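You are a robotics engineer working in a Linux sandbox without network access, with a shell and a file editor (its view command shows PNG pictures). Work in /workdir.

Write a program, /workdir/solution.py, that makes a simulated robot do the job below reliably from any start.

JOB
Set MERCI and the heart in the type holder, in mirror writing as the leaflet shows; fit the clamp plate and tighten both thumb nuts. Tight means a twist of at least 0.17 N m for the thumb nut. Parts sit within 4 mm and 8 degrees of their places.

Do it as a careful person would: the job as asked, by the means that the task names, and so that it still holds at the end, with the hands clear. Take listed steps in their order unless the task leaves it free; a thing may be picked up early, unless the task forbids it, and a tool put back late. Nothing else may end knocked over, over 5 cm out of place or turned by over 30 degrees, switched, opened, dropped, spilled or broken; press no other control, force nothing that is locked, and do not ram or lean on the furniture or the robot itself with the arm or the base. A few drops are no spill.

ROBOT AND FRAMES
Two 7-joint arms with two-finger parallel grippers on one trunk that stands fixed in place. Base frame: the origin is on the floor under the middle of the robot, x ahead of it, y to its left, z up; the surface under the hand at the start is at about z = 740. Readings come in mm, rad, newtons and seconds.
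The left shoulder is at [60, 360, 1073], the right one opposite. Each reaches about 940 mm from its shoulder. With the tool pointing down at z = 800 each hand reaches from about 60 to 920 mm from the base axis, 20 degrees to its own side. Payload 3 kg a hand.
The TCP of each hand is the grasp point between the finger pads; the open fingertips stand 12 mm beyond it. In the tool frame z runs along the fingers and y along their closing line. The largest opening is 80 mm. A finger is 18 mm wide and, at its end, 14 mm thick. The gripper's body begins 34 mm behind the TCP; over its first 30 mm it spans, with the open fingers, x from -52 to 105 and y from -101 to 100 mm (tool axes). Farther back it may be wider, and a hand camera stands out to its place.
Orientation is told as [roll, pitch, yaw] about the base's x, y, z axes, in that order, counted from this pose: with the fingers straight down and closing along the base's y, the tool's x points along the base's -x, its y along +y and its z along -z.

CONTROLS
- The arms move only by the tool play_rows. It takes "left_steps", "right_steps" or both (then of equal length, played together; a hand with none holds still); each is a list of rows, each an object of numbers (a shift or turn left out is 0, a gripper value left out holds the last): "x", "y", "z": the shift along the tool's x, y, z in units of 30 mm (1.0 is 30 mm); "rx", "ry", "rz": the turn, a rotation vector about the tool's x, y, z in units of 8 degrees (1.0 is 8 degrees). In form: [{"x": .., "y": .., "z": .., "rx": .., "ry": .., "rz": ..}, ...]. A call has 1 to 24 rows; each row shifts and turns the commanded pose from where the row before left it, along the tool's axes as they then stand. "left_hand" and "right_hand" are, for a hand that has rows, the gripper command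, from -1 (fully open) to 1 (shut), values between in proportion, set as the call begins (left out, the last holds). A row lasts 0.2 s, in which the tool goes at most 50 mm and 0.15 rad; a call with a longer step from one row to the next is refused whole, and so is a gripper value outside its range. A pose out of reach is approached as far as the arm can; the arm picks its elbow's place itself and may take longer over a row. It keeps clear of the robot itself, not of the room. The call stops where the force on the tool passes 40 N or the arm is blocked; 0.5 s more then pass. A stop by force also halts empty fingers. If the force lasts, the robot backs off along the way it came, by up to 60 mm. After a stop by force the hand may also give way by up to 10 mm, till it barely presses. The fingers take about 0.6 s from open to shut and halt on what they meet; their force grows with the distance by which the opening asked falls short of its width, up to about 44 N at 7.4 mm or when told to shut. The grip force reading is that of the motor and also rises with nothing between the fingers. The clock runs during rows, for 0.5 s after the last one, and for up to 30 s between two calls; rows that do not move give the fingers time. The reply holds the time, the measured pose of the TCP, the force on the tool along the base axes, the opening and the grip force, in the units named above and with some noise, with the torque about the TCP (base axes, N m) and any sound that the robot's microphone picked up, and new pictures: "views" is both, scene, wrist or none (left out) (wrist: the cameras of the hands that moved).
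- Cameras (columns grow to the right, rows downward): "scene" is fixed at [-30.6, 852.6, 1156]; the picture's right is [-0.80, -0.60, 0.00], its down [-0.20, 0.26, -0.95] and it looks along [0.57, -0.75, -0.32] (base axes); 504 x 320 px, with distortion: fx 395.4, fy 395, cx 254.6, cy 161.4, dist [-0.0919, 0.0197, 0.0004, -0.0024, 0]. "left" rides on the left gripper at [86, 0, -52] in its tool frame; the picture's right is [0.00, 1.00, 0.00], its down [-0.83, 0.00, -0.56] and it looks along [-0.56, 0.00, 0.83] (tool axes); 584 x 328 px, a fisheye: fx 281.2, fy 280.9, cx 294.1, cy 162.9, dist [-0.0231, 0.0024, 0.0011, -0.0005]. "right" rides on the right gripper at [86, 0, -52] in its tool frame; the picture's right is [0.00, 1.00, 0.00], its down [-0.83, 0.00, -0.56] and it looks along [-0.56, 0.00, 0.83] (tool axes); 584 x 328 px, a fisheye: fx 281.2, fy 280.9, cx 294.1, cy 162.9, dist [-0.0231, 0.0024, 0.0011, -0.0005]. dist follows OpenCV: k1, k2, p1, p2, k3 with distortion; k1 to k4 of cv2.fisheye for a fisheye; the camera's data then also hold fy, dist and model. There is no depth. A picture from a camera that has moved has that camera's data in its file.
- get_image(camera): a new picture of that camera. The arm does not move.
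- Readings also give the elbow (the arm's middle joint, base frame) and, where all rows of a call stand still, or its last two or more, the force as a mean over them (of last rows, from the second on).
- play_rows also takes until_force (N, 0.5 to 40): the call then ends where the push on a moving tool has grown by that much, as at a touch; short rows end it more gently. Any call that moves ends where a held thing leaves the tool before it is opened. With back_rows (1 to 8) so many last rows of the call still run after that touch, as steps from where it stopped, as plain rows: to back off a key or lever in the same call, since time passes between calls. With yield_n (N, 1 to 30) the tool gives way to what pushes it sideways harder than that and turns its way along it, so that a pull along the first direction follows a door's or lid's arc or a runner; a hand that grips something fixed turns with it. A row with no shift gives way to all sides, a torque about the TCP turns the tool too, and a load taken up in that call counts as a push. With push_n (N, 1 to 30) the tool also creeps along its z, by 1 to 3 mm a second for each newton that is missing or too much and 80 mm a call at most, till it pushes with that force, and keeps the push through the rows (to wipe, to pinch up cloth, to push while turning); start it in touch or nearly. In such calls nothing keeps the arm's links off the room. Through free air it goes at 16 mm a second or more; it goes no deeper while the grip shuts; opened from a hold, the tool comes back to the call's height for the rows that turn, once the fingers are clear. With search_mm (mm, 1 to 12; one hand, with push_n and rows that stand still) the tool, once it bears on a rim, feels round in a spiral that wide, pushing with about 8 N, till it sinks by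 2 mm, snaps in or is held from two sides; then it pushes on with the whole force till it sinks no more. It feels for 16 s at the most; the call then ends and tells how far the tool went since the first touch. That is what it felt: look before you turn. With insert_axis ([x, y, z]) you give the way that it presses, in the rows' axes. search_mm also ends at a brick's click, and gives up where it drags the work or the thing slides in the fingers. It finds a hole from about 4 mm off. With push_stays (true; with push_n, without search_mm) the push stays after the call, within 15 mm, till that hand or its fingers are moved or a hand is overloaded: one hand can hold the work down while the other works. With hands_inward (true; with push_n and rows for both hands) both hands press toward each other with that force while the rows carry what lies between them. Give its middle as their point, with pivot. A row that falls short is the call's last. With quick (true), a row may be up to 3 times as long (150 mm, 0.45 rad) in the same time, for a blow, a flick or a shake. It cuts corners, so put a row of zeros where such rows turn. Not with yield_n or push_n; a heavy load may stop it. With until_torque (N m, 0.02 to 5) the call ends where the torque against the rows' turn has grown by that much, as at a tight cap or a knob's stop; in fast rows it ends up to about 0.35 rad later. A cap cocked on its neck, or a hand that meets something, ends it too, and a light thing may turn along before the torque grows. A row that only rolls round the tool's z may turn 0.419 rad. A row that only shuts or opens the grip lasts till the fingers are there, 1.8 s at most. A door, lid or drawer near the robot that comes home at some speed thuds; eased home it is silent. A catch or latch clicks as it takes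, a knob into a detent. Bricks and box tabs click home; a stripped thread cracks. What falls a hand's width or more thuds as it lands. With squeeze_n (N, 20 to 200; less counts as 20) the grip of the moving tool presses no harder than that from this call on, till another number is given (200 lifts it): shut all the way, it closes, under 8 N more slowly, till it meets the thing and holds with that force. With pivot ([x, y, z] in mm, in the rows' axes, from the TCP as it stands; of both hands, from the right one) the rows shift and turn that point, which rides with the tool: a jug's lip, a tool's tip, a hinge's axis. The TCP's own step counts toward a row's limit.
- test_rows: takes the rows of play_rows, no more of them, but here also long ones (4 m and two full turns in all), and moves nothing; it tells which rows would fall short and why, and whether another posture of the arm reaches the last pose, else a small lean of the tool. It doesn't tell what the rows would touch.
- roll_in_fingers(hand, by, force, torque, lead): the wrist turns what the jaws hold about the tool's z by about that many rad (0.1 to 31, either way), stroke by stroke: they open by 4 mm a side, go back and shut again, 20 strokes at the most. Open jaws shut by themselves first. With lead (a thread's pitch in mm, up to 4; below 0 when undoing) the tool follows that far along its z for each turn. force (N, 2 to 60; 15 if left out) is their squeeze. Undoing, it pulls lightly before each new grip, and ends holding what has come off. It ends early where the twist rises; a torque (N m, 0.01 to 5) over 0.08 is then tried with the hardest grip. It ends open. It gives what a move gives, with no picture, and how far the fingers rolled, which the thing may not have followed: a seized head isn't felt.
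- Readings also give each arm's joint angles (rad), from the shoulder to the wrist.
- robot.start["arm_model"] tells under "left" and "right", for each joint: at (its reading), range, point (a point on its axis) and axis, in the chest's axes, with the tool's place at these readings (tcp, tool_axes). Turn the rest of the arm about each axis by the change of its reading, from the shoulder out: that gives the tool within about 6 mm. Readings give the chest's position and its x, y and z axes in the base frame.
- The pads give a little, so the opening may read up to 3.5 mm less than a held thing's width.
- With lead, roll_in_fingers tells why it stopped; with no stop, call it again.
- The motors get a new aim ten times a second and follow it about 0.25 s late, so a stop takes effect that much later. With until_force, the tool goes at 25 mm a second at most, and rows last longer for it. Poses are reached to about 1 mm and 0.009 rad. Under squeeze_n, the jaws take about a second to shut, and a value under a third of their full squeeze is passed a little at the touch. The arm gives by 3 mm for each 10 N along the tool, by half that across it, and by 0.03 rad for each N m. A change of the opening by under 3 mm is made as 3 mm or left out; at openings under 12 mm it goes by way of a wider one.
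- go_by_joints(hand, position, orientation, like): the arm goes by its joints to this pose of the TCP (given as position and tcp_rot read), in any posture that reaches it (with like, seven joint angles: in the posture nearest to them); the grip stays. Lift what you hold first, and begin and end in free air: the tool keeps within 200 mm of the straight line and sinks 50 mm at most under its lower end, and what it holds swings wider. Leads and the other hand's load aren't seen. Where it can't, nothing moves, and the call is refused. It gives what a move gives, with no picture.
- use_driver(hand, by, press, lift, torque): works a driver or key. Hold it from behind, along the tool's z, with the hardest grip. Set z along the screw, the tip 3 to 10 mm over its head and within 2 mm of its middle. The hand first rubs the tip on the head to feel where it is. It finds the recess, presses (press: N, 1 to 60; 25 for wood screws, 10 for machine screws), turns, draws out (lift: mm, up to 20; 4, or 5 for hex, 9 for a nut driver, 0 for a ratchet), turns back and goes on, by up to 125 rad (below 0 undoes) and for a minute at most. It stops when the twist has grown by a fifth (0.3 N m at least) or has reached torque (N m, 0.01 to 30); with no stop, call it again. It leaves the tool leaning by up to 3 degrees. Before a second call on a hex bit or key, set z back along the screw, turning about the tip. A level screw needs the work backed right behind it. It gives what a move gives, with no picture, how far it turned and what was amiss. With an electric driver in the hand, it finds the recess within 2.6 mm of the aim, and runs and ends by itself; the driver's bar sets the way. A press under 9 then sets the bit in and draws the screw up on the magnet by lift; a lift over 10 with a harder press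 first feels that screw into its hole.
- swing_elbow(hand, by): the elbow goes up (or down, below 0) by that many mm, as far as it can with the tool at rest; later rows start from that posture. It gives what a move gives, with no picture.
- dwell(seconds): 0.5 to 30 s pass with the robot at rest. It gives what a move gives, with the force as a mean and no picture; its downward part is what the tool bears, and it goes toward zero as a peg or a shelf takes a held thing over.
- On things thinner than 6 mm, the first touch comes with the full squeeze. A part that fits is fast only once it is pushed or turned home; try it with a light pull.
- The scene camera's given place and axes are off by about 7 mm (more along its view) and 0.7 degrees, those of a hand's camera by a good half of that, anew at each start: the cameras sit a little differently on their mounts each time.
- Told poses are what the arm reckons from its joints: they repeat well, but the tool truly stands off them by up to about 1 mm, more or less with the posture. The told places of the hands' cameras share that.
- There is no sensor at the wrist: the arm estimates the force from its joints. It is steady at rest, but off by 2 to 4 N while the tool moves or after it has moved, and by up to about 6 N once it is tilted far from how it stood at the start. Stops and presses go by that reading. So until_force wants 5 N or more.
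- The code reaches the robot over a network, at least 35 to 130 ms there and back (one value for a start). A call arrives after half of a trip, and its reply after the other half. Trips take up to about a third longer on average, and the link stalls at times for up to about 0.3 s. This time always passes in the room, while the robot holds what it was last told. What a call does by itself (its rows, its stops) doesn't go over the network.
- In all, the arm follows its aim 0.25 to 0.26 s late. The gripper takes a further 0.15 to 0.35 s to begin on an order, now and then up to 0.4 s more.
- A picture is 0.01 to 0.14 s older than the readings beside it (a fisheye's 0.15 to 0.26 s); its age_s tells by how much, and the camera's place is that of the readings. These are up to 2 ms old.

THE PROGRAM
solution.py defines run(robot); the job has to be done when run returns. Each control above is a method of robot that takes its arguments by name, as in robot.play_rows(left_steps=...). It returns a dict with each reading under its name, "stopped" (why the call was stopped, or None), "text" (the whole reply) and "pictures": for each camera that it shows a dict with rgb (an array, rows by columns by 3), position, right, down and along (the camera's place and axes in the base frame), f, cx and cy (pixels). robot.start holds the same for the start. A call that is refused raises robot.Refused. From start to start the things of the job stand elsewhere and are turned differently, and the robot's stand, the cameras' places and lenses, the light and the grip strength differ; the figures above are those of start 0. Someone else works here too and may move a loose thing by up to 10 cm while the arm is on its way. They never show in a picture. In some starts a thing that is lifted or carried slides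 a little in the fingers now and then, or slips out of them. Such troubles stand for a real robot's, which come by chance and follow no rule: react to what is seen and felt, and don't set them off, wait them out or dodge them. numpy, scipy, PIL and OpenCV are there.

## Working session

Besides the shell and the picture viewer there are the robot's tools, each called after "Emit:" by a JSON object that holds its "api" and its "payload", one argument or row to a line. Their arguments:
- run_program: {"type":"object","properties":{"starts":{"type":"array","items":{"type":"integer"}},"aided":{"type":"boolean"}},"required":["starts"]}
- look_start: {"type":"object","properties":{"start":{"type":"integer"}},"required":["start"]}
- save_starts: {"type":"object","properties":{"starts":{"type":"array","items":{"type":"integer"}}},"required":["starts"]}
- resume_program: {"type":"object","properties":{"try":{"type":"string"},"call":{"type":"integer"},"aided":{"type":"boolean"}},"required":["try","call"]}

Start 0 reads:
t: 0.0
left_position: [460.8, 461.0, 1069.8]
left_tcp_rot: [0.0, 0.0, -0.002]
left_ft_force: [0.0, 0.0, 0.0]
left_moment: [0.0, 0.0, 0.0]
left_finger_gap: 79.9
left_finger_force: 0.0
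left_joint angles: [-0.251, -0.407, 0.003, 2.498, 0.002, 1.051, -0.25]
left_elbow: [13.0, 346.9, 1395.9]
right_position: [480.0, -70.8, 993.5]
right_tcp_rot: [0.0, 0.0, 0.0]
right_ft_force: [0.0, 0.0, 0.0]
right_moment: [0.0, 0.0, 0.0]
right_finger_gap: 79.9
right_finger_force: 0.2
right_joint angles: [0.525, -0.014, 0.079, 2.3, 0.002, 0.855, 0.602]
right_elbow: [124.0, -316.1, 1390.0]
chest position: [-0.1, -0.0, 1072.8]
chest axes: [[1.0, -0.0004, 0.0], [0.0004, 1.0, 0.0], [0.0, 0.0, 1.0]]
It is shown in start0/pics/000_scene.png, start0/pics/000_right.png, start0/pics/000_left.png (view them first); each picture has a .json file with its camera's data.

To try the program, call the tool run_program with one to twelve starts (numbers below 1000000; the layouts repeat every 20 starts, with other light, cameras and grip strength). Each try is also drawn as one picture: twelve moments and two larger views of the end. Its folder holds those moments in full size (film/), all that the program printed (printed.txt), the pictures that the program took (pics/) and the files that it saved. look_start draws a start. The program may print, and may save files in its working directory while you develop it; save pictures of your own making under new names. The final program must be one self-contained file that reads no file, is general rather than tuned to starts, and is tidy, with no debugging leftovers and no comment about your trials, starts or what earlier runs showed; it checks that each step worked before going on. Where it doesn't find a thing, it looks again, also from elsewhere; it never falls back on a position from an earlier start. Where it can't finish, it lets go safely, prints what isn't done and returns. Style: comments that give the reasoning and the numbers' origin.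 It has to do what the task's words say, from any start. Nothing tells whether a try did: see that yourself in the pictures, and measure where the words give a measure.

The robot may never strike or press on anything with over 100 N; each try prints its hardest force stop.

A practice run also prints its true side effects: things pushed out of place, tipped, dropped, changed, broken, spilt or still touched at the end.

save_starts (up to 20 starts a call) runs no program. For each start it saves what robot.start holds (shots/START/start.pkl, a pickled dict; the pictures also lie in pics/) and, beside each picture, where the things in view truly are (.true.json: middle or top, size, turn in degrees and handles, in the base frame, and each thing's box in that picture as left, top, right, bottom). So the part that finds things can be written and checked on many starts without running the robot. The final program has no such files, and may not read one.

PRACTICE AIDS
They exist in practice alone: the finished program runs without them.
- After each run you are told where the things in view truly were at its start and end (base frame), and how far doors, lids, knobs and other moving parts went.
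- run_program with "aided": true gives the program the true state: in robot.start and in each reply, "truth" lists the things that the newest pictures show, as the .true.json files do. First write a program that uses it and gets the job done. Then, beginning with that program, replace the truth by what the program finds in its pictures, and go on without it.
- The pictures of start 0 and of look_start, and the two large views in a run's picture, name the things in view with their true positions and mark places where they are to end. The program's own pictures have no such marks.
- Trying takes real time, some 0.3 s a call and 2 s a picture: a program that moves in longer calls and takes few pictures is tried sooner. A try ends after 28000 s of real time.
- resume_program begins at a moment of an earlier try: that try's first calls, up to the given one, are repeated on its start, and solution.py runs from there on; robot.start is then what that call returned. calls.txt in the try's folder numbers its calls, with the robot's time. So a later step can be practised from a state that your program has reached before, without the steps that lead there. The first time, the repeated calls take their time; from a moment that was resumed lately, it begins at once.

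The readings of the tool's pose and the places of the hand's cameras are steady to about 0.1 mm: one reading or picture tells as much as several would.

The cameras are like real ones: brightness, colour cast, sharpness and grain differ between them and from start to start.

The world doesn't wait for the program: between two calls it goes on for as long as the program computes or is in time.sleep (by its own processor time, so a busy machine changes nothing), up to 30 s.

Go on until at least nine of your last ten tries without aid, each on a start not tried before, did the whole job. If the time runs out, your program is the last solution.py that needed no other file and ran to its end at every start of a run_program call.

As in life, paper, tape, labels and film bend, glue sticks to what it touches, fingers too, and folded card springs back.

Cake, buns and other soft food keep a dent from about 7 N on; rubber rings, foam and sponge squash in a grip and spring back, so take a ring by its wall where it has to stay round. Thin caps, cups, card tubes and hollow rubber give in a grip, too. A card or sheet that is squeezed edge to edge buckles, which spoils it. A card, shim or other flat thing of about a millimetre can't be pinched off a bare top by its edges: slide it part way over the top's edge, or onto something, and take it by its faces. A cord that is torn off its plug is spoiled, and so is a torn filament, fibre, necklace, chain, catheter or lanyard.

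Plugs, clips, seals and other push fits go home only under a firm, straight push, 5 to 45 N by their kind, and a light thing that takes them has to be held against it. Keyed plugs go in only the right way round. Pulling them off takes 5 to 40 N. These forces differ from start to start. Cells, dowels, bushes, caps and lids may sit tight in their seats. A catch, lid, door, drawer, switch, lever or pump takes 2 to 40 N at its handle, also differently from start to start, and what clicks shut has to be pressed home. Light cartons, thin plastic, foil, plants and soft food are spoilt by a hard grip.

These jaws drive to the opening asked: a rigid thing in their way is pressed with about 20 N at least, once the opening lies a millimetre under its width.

```bash
cd /workdir; ls -laR . | head -50; cat start0/pics/*.json; nproc; free -g; python3 -c "import cv2, numpy, scipy; print(cv2.__version__, numpy.__version__, scipy.__version__)"; pip list 2>/dev/null
```

```text
.:
total 16
drwxr-xr-x  4 agent agent 4096 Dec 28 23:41 .
drwxr-xr-x 22 root  root  4096 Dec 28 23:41 ..
drwxr-xr-x  2 agent agent 4096 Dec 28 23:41 pics
drwxr-xr-x  3 agent agent 4096 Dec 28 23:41 start0

./pics:
total 8
drwxr-xr-x 2 agent agent 4096 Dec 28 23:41 .
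drwxr-xr-x 4 agent agent 4096 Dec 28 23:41 ..

./start0:
total 12
drwxr-xr-x 3 agent agent 4096 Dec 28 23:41 .
drwxr-xr-x 4 agent agent 4096 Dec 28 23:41 ..
drwxr-xr-x 2 agent agent 4096 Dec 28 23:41 pics

./start0/pics:
total 788
drwxr-xr-x 2 agent agent   4096 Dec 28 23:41 .
drwxr-xr-x 3 agent agent   4096 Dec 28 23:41 ..
-rw-r--r-- 1 agent agent    269 Jan  1  1970 000_left.json
-rw-r--r-- 1 agent agent 252533 Jan  1  1970 000_left.png
-rw-r--r-- 1 agent agent    268 Jan  1  1970 000_right.json
-rw-r--r-- 1 agent agent 257921 Jan  1  1970 000_right.png
-rw-r--r-- 1 agent agent    275 Jan  1  1970 000_scene.json
-rw-r--r-- 1 agent agent 274045 Jan  1  1970 000_scene.png
{"position": [375.2, 461.1, 1121.8], "right": [0.0016, 1.0, 0.0003], "down": [0.8265, -0.0016, 0.563], "along": [0.563, -0.0007, -0.8265], "f": 281.2, "cx": 294.1, "cy": 162.9, "fy": 280.9, "dist": [-0.0231, 0.0024, 0.0011, -0.0005], "model": "fisheye", "age_s": 0.202}{"position": [394.6, -70.4, 1045.5], "right": [0.0012, 1.0, 0.0009], "down": [0.8262, -0.0015, 0.5635], "along": [0.5635, -0.0, -0.8262], "f": 281.2, "cx": 294.1, "cy": 162.9, "fy": 280.9, "dist": [-0.0231, 0.0024, 0.0011, -0.0005], "model": "fisheye", "age_s": 0.198}{"position": [-30.6, 852.6, 1156.0], "right": [-0.7968, -0.6042, 0.0], "down": [-0.1955, 0.2578, -0.9462], "along": [0.5717, -0.754, -0.3235], "f": 395.4, "cx": 254.6, "cy": 161.4, "fy": 395.0, "dist": [-0.0919, 0.0197, 0.0004, -0.0024, 0], "model": "radial", "age_s": 0.051}2
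               total        used        free      shared  buff/cache   available
Mem:               3           0           3           0           0           3
Swap:              0           0           0
4.12.0 2.3.5 1.16.1
```

View /workdir/start0/pics/000_scene.png

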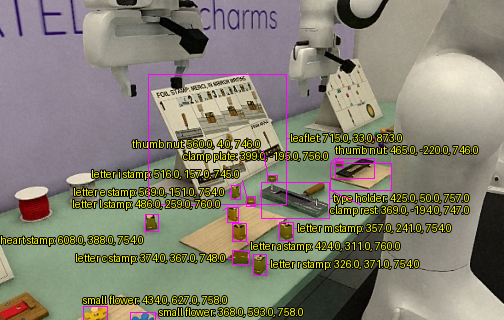

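View /workdir/start0/pics/000_right.png

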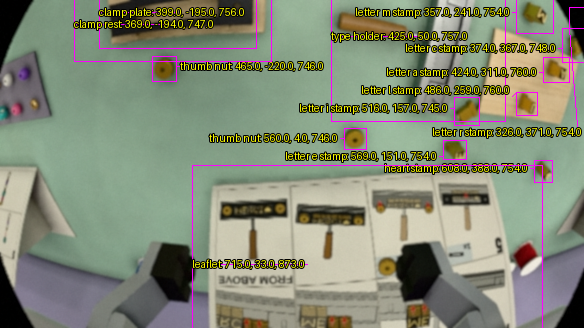

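View /workdir/start0/pics/000_left.png

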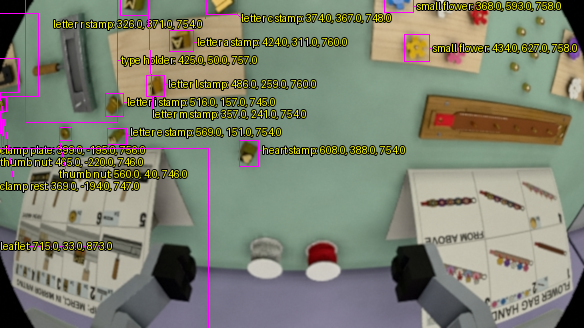

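Emit:
{"api": "save_starts", "payload": {
  "starts": [0,1,2,3,4,5,6,7,8,9,10,11,12,13,14,15,16,17,18,19]
}}

```text
shots/0: start.pkl, pics/000_scene.true.json, pics/000_right.true.json, pics/000_left.true.json
shots/1: start.pkl, pics/000_scene.true.json, pics/000_right.true.json, pics/000_left.true.json
shots/2: start.pkl, pics/000_scene.true.json, pics/000_right.true.json, pics/000_left.true.json
shots/3: start.pkl, pics/000_scene.true.json, pics/000_right.true.json, pics/000_left.true.json
shots/4: start.pkl, pics/000_scene.true.json, pics/000_right.true.json, pics/000_left.true.json
shots/5: start.pkl, pics/000_scene.true.json, pics/000_right.true.json, pics/000_left.true.json
shots/6: start.pkl, pics/000_scene.true.json, pics/000_right.true.json, pics/000_left.true.json
shots/7: start.pkl, pics/000_scene.true.json, pics/000_right.true.json, pics/000_left.true.json
shots/8: start.pkl, pics/000_scene.true.json, pics/000_right.true.json, pics/000_left.true.json
shots/9: start.pkl, pics/000_scene.true.json, pics/000_right.true.json, pics/000_left.true.json
shots/10: start.pkl, pics/000_scene.true.json, pics/000_right.true.json, pics/000_left.true.json
shots/11: start.pkl, pics/000_scene.true.json, pics/000_right.true.json, pics/000_left.true.json
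shots/12: start.pkl, pics/000_scene.true.json, pics/000_right.true.json, pics/000_left.true.json
shots/13: start.pkl, pics/000_scene.true.json, pics/000_right.true.json, pics/000_left.true.json
shots/14: start.pkl, pics/000_scene.true.json, pics/000_right.true.json, pics/000_left.true.json
shots/15: start.pkl, pics/000_scene.true.json, pics/000_right.true.json, pics/000_left.true.json
shots/16: start.pkl, pics/000_scene.true.json, pics/000_right.true.json, pics/000_left.true.json
shots/17: start.pkl, pics/000_scene.true.json, pics/000_right.true.json, pics/000_left.true.json
shots/18: start.pkl, pics/000_scene.true.json, pics/000_right.true.json, pics/000_left.true.json
shots/19: start.pkl, pics/000_scene.true.json, pics/000_right.true.json, pics/000_left.true.json
```

Emit:
{"api": "look_start", "payload": {
  "start": 1
}}

```text
t: 0.0
left_position: [523.3, 367.2, 992.5]
left_tcp_rot: [0.0, 0.0, 0.0]
left_ft_force: [0.0, 0.0, 0.0]
left_moment: [0.0, 0.0, 0.0]
left_finger_gap: 79.9
left_finger_force: 0.1
left_joint angles: [-0.016, -0.145, 0.0, 2.456, 0.0, 0.831, -0.016]
left_elbow: [96.1, 361.0, 1398.0]
right_position: [622.4, -173.8, 1022.1]
right_tcp_rot: [0.0, 0.0, 0.0]
right_ft_force: [0.0, 0.0, 0.0]
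right_moment: [0.0, 0.0, 0.0]
right_finger_gap: 79.9
right_finger_force: 0.0
right_joint angles: [0.229, 0.18, 0.096, 1.967, -0.021, 0.995, 0.333]
right_elbow: [192.0, -320.9, 1369.0]
chest position: [0.0, 0.2, 1072.9]
chest axes: [[1.0, 0.0, 0.0], [0.0, 1.0, 0.0], [0.0, 0.0, 1.0]]
pictures: runs/002_start1/pics/000_scene.png, runs/002_start1/pics/000_right.png, runs/002_start1/pics/000_left.png
```

```bash
cd /workdir; ls -R shots/0 runs; for c in scene left right; do python3 -m json.tool --compact shots/0/pics/000_$c.true.json; done; python3 - <<'E'
import pickle
d=pickle.load(open('shots/0/start.pkl','rb'))
for k,v in d.items():
    if k=='pictures':
        for c,p in v.items():
            print(c,{a:(b if a!='rgb' else b.shape) for a,b in p.items()})
    else: print(k,repr(v))
E
```

```text
runs:
002_start1

runs/002_start1:
pics

runs/002_start1/pics:
000_left.json
000_left.png
000_right.json
000_right.png
000_scene.json
000_scene.png

shots/0:
pics
start.pkl

shots/0/pics:
000_left.json
000_left.png
000_left.true.json
000_right.json
000_right.png
000_right.true.json
000_scene.json
000_scene.png
000_scene.true.json
{"time_s":0.0,"things":[{"name":"type holder","centre":[425.0,50.0,757.0],"size":[172.0,149.0,35.0],"yaw":175.0,"tilt":0,"foot_top_z":[740.0,775.0],"box":[261,182,329,218]},{"name":"heart stamp","centre":[608.0,388.0,754.0],"size":[21.0,24.0,29.0],"yaw":-32.0,"tilt":0,"foot_top_z":[740.0,769.0],"box":[145,214,158,231]},{"name":"letter i stamp","centre":[516.0,157.0,745.0],"size":[11.0,24.0,29.0],"yaw":161.0,"tilt":90,"foot_top_z":[740.0,751.0],"box":[246,196,255,206]},{"name":"letter c stamp","centre":[374.0,367.0,748.0],"size":[16.0,24.0,29.0],"yaw":-144.0,"tilt":90,"foot_top_z":[740.0,755.0],"box":[232,250,249,264]},{"name":"letter r stamp","centre":[326.0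,371.0,754.0],"size":[14.0,24.0,29.0],"yaw":9.0,"tilt":0,"foot_top_z":[740.0,769.0],"box":[253,254,266,275]},{"name":"letter e stamp","centre":[569.0,151.0,754.0],"size":[12.0,24.0,29.0],"yaw":7.0,"tilt":0,"foot_top_z":[740.0,769.0],"box":[231,185,240,199]},{"name":"letter m stamp","centre":[357.0,241.0,754.0],"size":[19.0,24.0,29.0],"yaw":-110.0,"tilt":0,"foot_top_z":[740.0,769.0],"box":[279,222,293,240]},{"name":"clamp plate","centre":[399.0,-195.0,756.0],"size":[168.0,40.0,5.0],"yaw":-93.0,"tilt":0,"foot_top_z":[754.0,759.0],"box":[335,158,374,178]},{"name":"thumb nut","centre":[465.0,-220.0,746.0],"size":[25.0,24.0,11.0],"yaw":-122.0,"tilt":0,"foot_top_z":[740.0,751.0],"box":[335,161,343,167]},{"name":"thumb nut","centre":[560.0,4.0,746.0],"size":[25.0,24.0,11.0],"yaw":-81.0,"tilt":0,"foot_top_z":[740.0,751.0],"box":[267,175,277,182]},{"name":"clamp rest","centre":[369.0,-194.0,747.0],"size":[190.0,120.0,14.0],"yaw":-93.0,"tilt":0,"foot_top_z":[740.0,754.0],"box":[330,163,391,190]},{"name":"leaflet","centre":[715.0,33.0,873.0],"size":[420.0,193.0,265.0],"yaw":-85.0,"tilt":0,"foot_top_z":[740.0,1005.0],"box":[148,74,286,204]},{"name":"letter a stamp","centre":[424.0,311.0,760.0],"size":[18.0,24.0,29.0],"yaw":-90.0,"tilt":0,"foot_top_z":[746.0,775.0],"box":[232,223,246,241]},{"name":"small flower","centre":[368.0,593.0,758.0],"size":[33.0,34.0,7.0],"yaw":-56.0,"tilt":0,"foot_top_z":[754.0,761.0],"box":[130,312,155,329]},{"name":"small flower","centre":[434.0,627.0,758.0],"size":[33.0,34.0,7.0],"yaw":-22.0,"tilt":0,"foot_top_z":[754.0,761.0],"box":[83,306,107,322]},{"name":"letter l stamp","centre":[486.0,259.0,760.0],"size":[10.0,24.0,29.0],"yaw":-90.0,"tilt":0,"foot_top_z":[746.0,775.0],"box":[227,207,238,222]}]}
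{"time_s":0.0,"things":[{"name":"type holder","centre":[425.0,50.0,757.0],"size":[172.0,149.0,35.0],"yaw":175.0,"tilt":0,"foot_top_z":[740.0,775.0],"box":[25,-2,117,122]},{"name":"heart stamp","centre":[608.0,388.0,754.0],"size":[21.0,24.0,29.0],"yaw":-32.0,"tilt":0,"foot_top_z":[740.0,769.0],"box":[239,140,258,166]},{"name":"letter i stamp","centre":[516.0,157.0,745.0],"size":[11.0,24.0,29.0],"yaw":161.0,"tilt":90,"foot_top_z":[740.0,751.0],"box":[105,93,123,116]},{"name":"letter c stamp","centre":[374.0,367.0,748.0],"size":[16.0,24.0,29.0],"yaw":-144.0,"tilt":90,"foot_top_z":[740.0,755.0],"box":[206,-15,237,14]},{"name":"letter r stamp","centre":[326.0,371.0,754.0],"size":[14.0,24.0,29.0],"yaw":9.0,"tilt":0,"foot_top_z":[740.0,769.0],"box":[209,-45,236,-27]},{"name":"letter e stamp","centre":[569.0,151.0,754.0],"size":[12.0,24.0,29.0],"yaw":7.0,"tilt":0,"foot_top_z":[740.0,769.0],"box":[107,128,126,144]},{"name":"letter m stamp","centre":[357.0,241.0,754.0],"size":[19.0,24.0,29.0],"yaw":-110.0,"tilt":0,"foot_top_z":[740.0,769.0],"box":[120,-10,148,15]},{"name":"clamp plate","centre":[399.0,-195.0,756.0],"size":[168.0,40.0,5.0],"yaw":-93.0,"tilt":0,"foot_top_z":[754.0,759.0],"box":[-11,58,18,92]},{"name":"thumb nut","centre":[465.0,-220.0,746.0],"size":[25.0,24.0,11.0],"yaw":-122.0,"tilt":0,"foot_top_z":[740.0,751.0],"box":[-4,97,6,111]},{"name":"thumb nut","centre":[560.0,4.0,746.0],"size":[25.0,24.0,11.0],"yaw":-81.0,"tilt":0,"foot_top_z":[740.0,751.0],"box":[59,127,71,140]},{"name":"clamp rest","centre":[369.0,-194.0,747.0],"size":[190.0,120.0,14.0],"yaw":-93.0,"tilt":0,"foot_top_z":[740.0,754.0],"box":[-12,13,38,96]},{"name":"leaflet","centre":[715.0,33.0,873.0],"size":[420.0,193.0,265.0],"yaw":-85.0,"tilt":0,"foot_top_z":[740.0,1005.0],"box":[-4,148,208,349]},{"name":"letter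 a stamp","centre":[424.0,311.0,760.0],"size":[18.0,24.0,29.0],"yaw":-90.0,"tilt":0,"foot_top_z":[746.0,775.0],"box":[169,30,193,51]},{"name":"small flower","centre":[368.0,593.0,758.0],"size":[33.0,34.0,7.0],"yaw":-56.0,"tilt":0,"foot_top_z":[754.0,761.0],"box":[384,-16,413,12]},{"name":"small flower","centre":[434.0,627.0,758.0],"size":[33.0,34.0,7.0],"yaw":-22.0,"tilt":0,"foot_top_z":[754.0,761.0],"box":[404,34,429,61]},{"name":"letter l stamp","centre":[486.0,259.0,760.0],"size":[10.0,24.0,29.0],"yaw":-90.0,"tilt":0,"foot_top_z":[746.0,775.0],"box":[146,75,164,96]}]}
{"time_s":0.0,"things":[{"name":"type holder","centre":[425.0,50.0,757.0],"size":[172.0,149.0,35.0],"yaw":175.0,"tilt":0,"foot_top_z":[740.0,775.0],"box":[331,-51,505,121]},{"name":"heart stamp","centre":[608.0,388.0,754.0],"size":[21.0,24.0,29.0],"yaw":-32.0,"tilt":0,"foot_top_z":[740.0,769.0],"box":[534,160,552,182]},{"name":"letter i stamp","centre":[516.0,157.0,745.0],"size":[11.0,24.0,29.0],"yaw":161.0,"tilt":90,"foot_top_z":[740.0,751.0],"box":[454,97,479,125]},{"name":"letter c stamp","centre":[374.0,367.0,748.0],"size":[16.0,24.0,29.0],"yaw":-144.0,"tilt":90,"foot_top_z":[740.0,755.0],"box":[562,28,586,62]},{"name":"letter r stamp","centre":[326.0,371.0,754.0],"size":[14.0,24.0,29.0],"yaw":9.0,"tilt":0,"foot_top_z":[740.0,769.0],"box":[569,7,585,28]},{"name":"letter e stamp","centre":[569.0,151.0,754.0],"size":[12.0,24.0,29.0],"yaw":7.0,"tilt":0,"foot_top_z":[740.0,769.0],"box":[443,140,466,159]},{"name":"letter m stamp","centre":[357.0,241.0,754.0],"size":[19.0,24.0,29.0],"yaw":-110.0,"tilt":0,"foot_top_z":[740.0,769.0],"box":[516,-5,553,33]},{"name":"clamp plate","centre":[399.0,-195.0,756.0],"size":[168.0,40.0,5.0],"yaw":-93.0,"tilt":0,"foot_top_z":[754.0,759.0],"box":[99,-22,256,48]},{"name":"thumb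 nut","centre":[465.0,-220.0,746.0],"size":[25.0,24.0,11.0],"yaw":-122.0,"tilt":0,"foot_top_z":[740.0,751.0],"box":[152,56,176,81]},{"name":"thumb nut","centre":[560.0,4.0,746.0],"size":[25.0,24.0,11.0],"yaw":-81.0,"tilt":0,"foot_top_z":[740.0,751.0],"box":[344,128,366,149]},{"name":"clamp rest","centre":[369.0,-194.0,747.0],"size":[190.0,120.0,14.0],"yaw":-93.0,"tilt":0,"foot_top_z":[740.0,754.0],"box":[74,-82,271,61]},{"name":"leaflet","centre":[715.0,33.0,873.0],"size":[420.0,193.0,265.0],"yaw":-85.0,"tilt":0,"foot_top_z":[740.0,1005.0],"box":[192,165,542,366]},{"name":"letter a stamp","centre":[424.0,311.0,760.0],"size":[18.0,24.0,29.0],"yaw":-90.0,"tilt":0,"foot_top_z":[746.0,775.0],"box":[543,57,569,82]},{"name":"small flower","centre":[368.0,593.0,758.0],"size":[33.0,34.0,7.0],"yaw":-56.0,"tilt":0,"foot_top_z":[754.0,761.0]},{"name":"small flower","centre":[434.0,627.0,758.0],"size":[33.0,34.0,7.0],"yaw":-22.0,"tilt":0,"foot_top_z":[754.0,761.0]},{"name":"letter l stamp","centre":[486.0,259.0,760.0],"size":[10.0,24.0,29.0],"yaw":-90.0,"tilt":0,"foot_top_z":[746.0,775.0],"box":[516,92,537,115]}]}
stopped None
text 't: 0.0\nleft_position: [460.8, 461.0, 1069.8]\nleft_tcp_rot: [0.0, 0.0, -0.002]\nleft_ft_force: [0.0, 0.0, 0.0]\nleft_moment: [0.0, 0.0, 0.0]\nleft_finger_gap: 79.9\nleft_finger_force: 0.0\nleft_joint angles: [-0.251, -0.407, 0.003, 2.498, 0.002, 1.051, -0.25]\nleft_elbow: [13.0, 346.9, 1395.9]\nright_position: [480.0, -70.8, 993.5]\nright_tcp_rot: [0.0, 0.0, 0.0]\nright_ft_force: [0.0, 0.0, 0.0]\nright_moment: [0.0, 0.0, 0.0]\nright_finger_gap: 79.9\nright_finger_force: 0.2\nright_joint angles: [0.525, -0.014, 0.079, 2.3, 0.002, 0.855, 0.602]\nright_elbow: [124.0, -316.1, 1390.0]\nchest position: [-0.1, -0.0, 1072.8]\nchest axes: [[1.0, -0.0004, 0.0], [0.0004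, 1.0, 0.0], [0.0, 0.0, 1.0]]'
t 0.0
left_position [460.8, 461.0, 1069.8]
left_tcp_rot [0.0, 0.0, -0.002]
left_ft_force [0.0, 0.0, 0.0]
left_moment [0.0, 0.0, 0.0]
left_finger_gap 79.9
left_finger_force 0.0
left_joint angles [-0.251, -0.407, 0.003, 2.498, 0.002, 1.051, -0.25]
left_elbow [13.0, 346.9, 1395.9]
right_position [480.0, -70.8, 993.5]
right_tcp_rot [0.0, 0.0, 0.0]
right_ft_force [0.0, 0.0, 0.0]
right_moment [0.0, 0.0, 0.0]
right_finger_gap 79.9
right_finger_force 0.2
right_joint angles [0.525, -0.014, 0.079, 2.3, 0.002, 0.855, 0.602]
right_elbow [124.0, -316.1, 1390.0]
chest position [-0.1, -0.0, 1072.8]
chest axes [[1.0, -0.0004, 0.0], [0.0004, 1.0, 0.0], [0.0, 0.0, 1.0]]
scene {'position': array([ -30.6,  852.6, 1156. ]), 'right': array([-0.7968, -0.6042,  0.    ]), 'down': array([-0.1955,  0.2578, -0.9462]), 'along': array([ 0.5717, -0.754 , -0.3235]), 'f': 395.4, 'cx': 254.6, 'cy': 161.4, 'fy': 395.0, 'dist': array([-0.0919,  0.0197,  0.0004, -0.0024,  0.    ]), 'model': 'radial', 'age_s': 0.051, 'rgb': (320, 504, 3)}
right {'position': array([ 394.6,  -70.4, 1045.5]), 'right': array([1.2e-03, 1.0e+00, 9.0e-04]), 'down': array([ 0.8262, -0.0015,  0.5635]), 'along': array([ 0.5635, -0.    , -0.8262]), 'f': 281.2, 'cx': 294.1, 'cy': 162.9, 'fy': 280.9, 'dist': array([-0.0231,  0.0024,  0.0011, -0.0005]), 'model': 'fisheye', 'age_s': 0.198, 'rgb': (328, 584, 3)}
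left {'position': array([ 375.2,  461.1, 1121.8]), 'right': array([1.6e-03, 1.0e+00, 3.0e-04]), 'down': array([ 0.8265, -0.0016,  0.563 ]), 'along': array([ 5.630e-01, -7.000e-04, -8.265e-01]), 'f': 281.2, 'cx': 294.1, 'cy': 162.9, 'fy': 280.9, 'dist': array([-0.0231,  0.0024,  0.0011, -0.0005]), 'model': 'fisheye', 'age_s': 0.202, 'rgb': (328, 584, 3)}
arm_model {'left': {'at': [-0.25185, -0.40596, 0.00384, 2.49704, 0.00175, 1.05069, -0.24976], 'range': [[-2.86234, 2.86234], [-1.72788, 1.72788], [-2.86234, 2.86234], [0.10472, 3.03687], [-2.86234, 2.86234], [-0.57596, 3.12414], [-3.64774, 2.07694]], 'point': [[60.0, 360.0, 0.0], [60.0, 360.0, 0.0], [-60.8, 328.9, 290.3], [12.6, 347.5, 322.9], [375.3, 439.6, 203.6], [375.3, 439.6, 203.6], [460.6, 461.3, 96.5]], 'axis': [[0.0, 0.0, -1.0], [-0.2492, 0.9685, 0.0], [0.3824, 0.0984, -0.9187], [-0.2457, 0.9693, 0.0015], [-0.8409, -0.2139, 0.4972], [-0.2466, 0.9691, 0.0], [0.0003, 0.0001, 1.0]], 'slides': [False, False, False, False, False, False, False], 'tcp': [460.6, 461.3, -3.5], 'tool_axes': [[-1.0, 0.0007, 0.0003], [0.0007, 1.0, -0.0001], [-0.0003, -0.0001, -1.0]]}, 'right': {'at': [0.52482, -0.01431, 0.07819, 2.30087, 0.00157, 0.85434, 0.60231], 'range': [[-2.86234, 2.86234], [-1.72788, 1.72788], [-2.86234, 2.86234], [0.10472, 3.03687], [-2.86234, 2.86234], [-0.57596, 3.12414], [-3.64774, 2.07694]], 'point': [[60.0, -360.0, 0.0], [60.0, -360.0, 0.0], [56.1, -362.3, 316.0], [124.1, -315.5, 317.1], [407.4, -120.6, 127.4], [407.4, -120.6, 127.4], [480.0, -70.7, 20.4]], 'axis': [[0.0, 0.0, 1.0], [-0.501, 0.8654, 0.0], [-0.0123, -0.0071, 0.9999], [-0.5671, 0.8236, -0.0011], [0.6219, 0.4273, -0.6563], [-0.5663, 0.8242, 0.0001], [0.0005, 0.0004, -1.0]], 'slides': [False, False, False, False, False, False, False], 'tcp': [480.0,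 -70.7, -79.6], 'tool_axes': [[-1.0, 0.0003, -0.0005], [0.0003, 1.0, 0.0004], [0.0005, 0.0004, -1.0]]}}
```

View /workdir/runs/002_start1/pics/000_scene.png

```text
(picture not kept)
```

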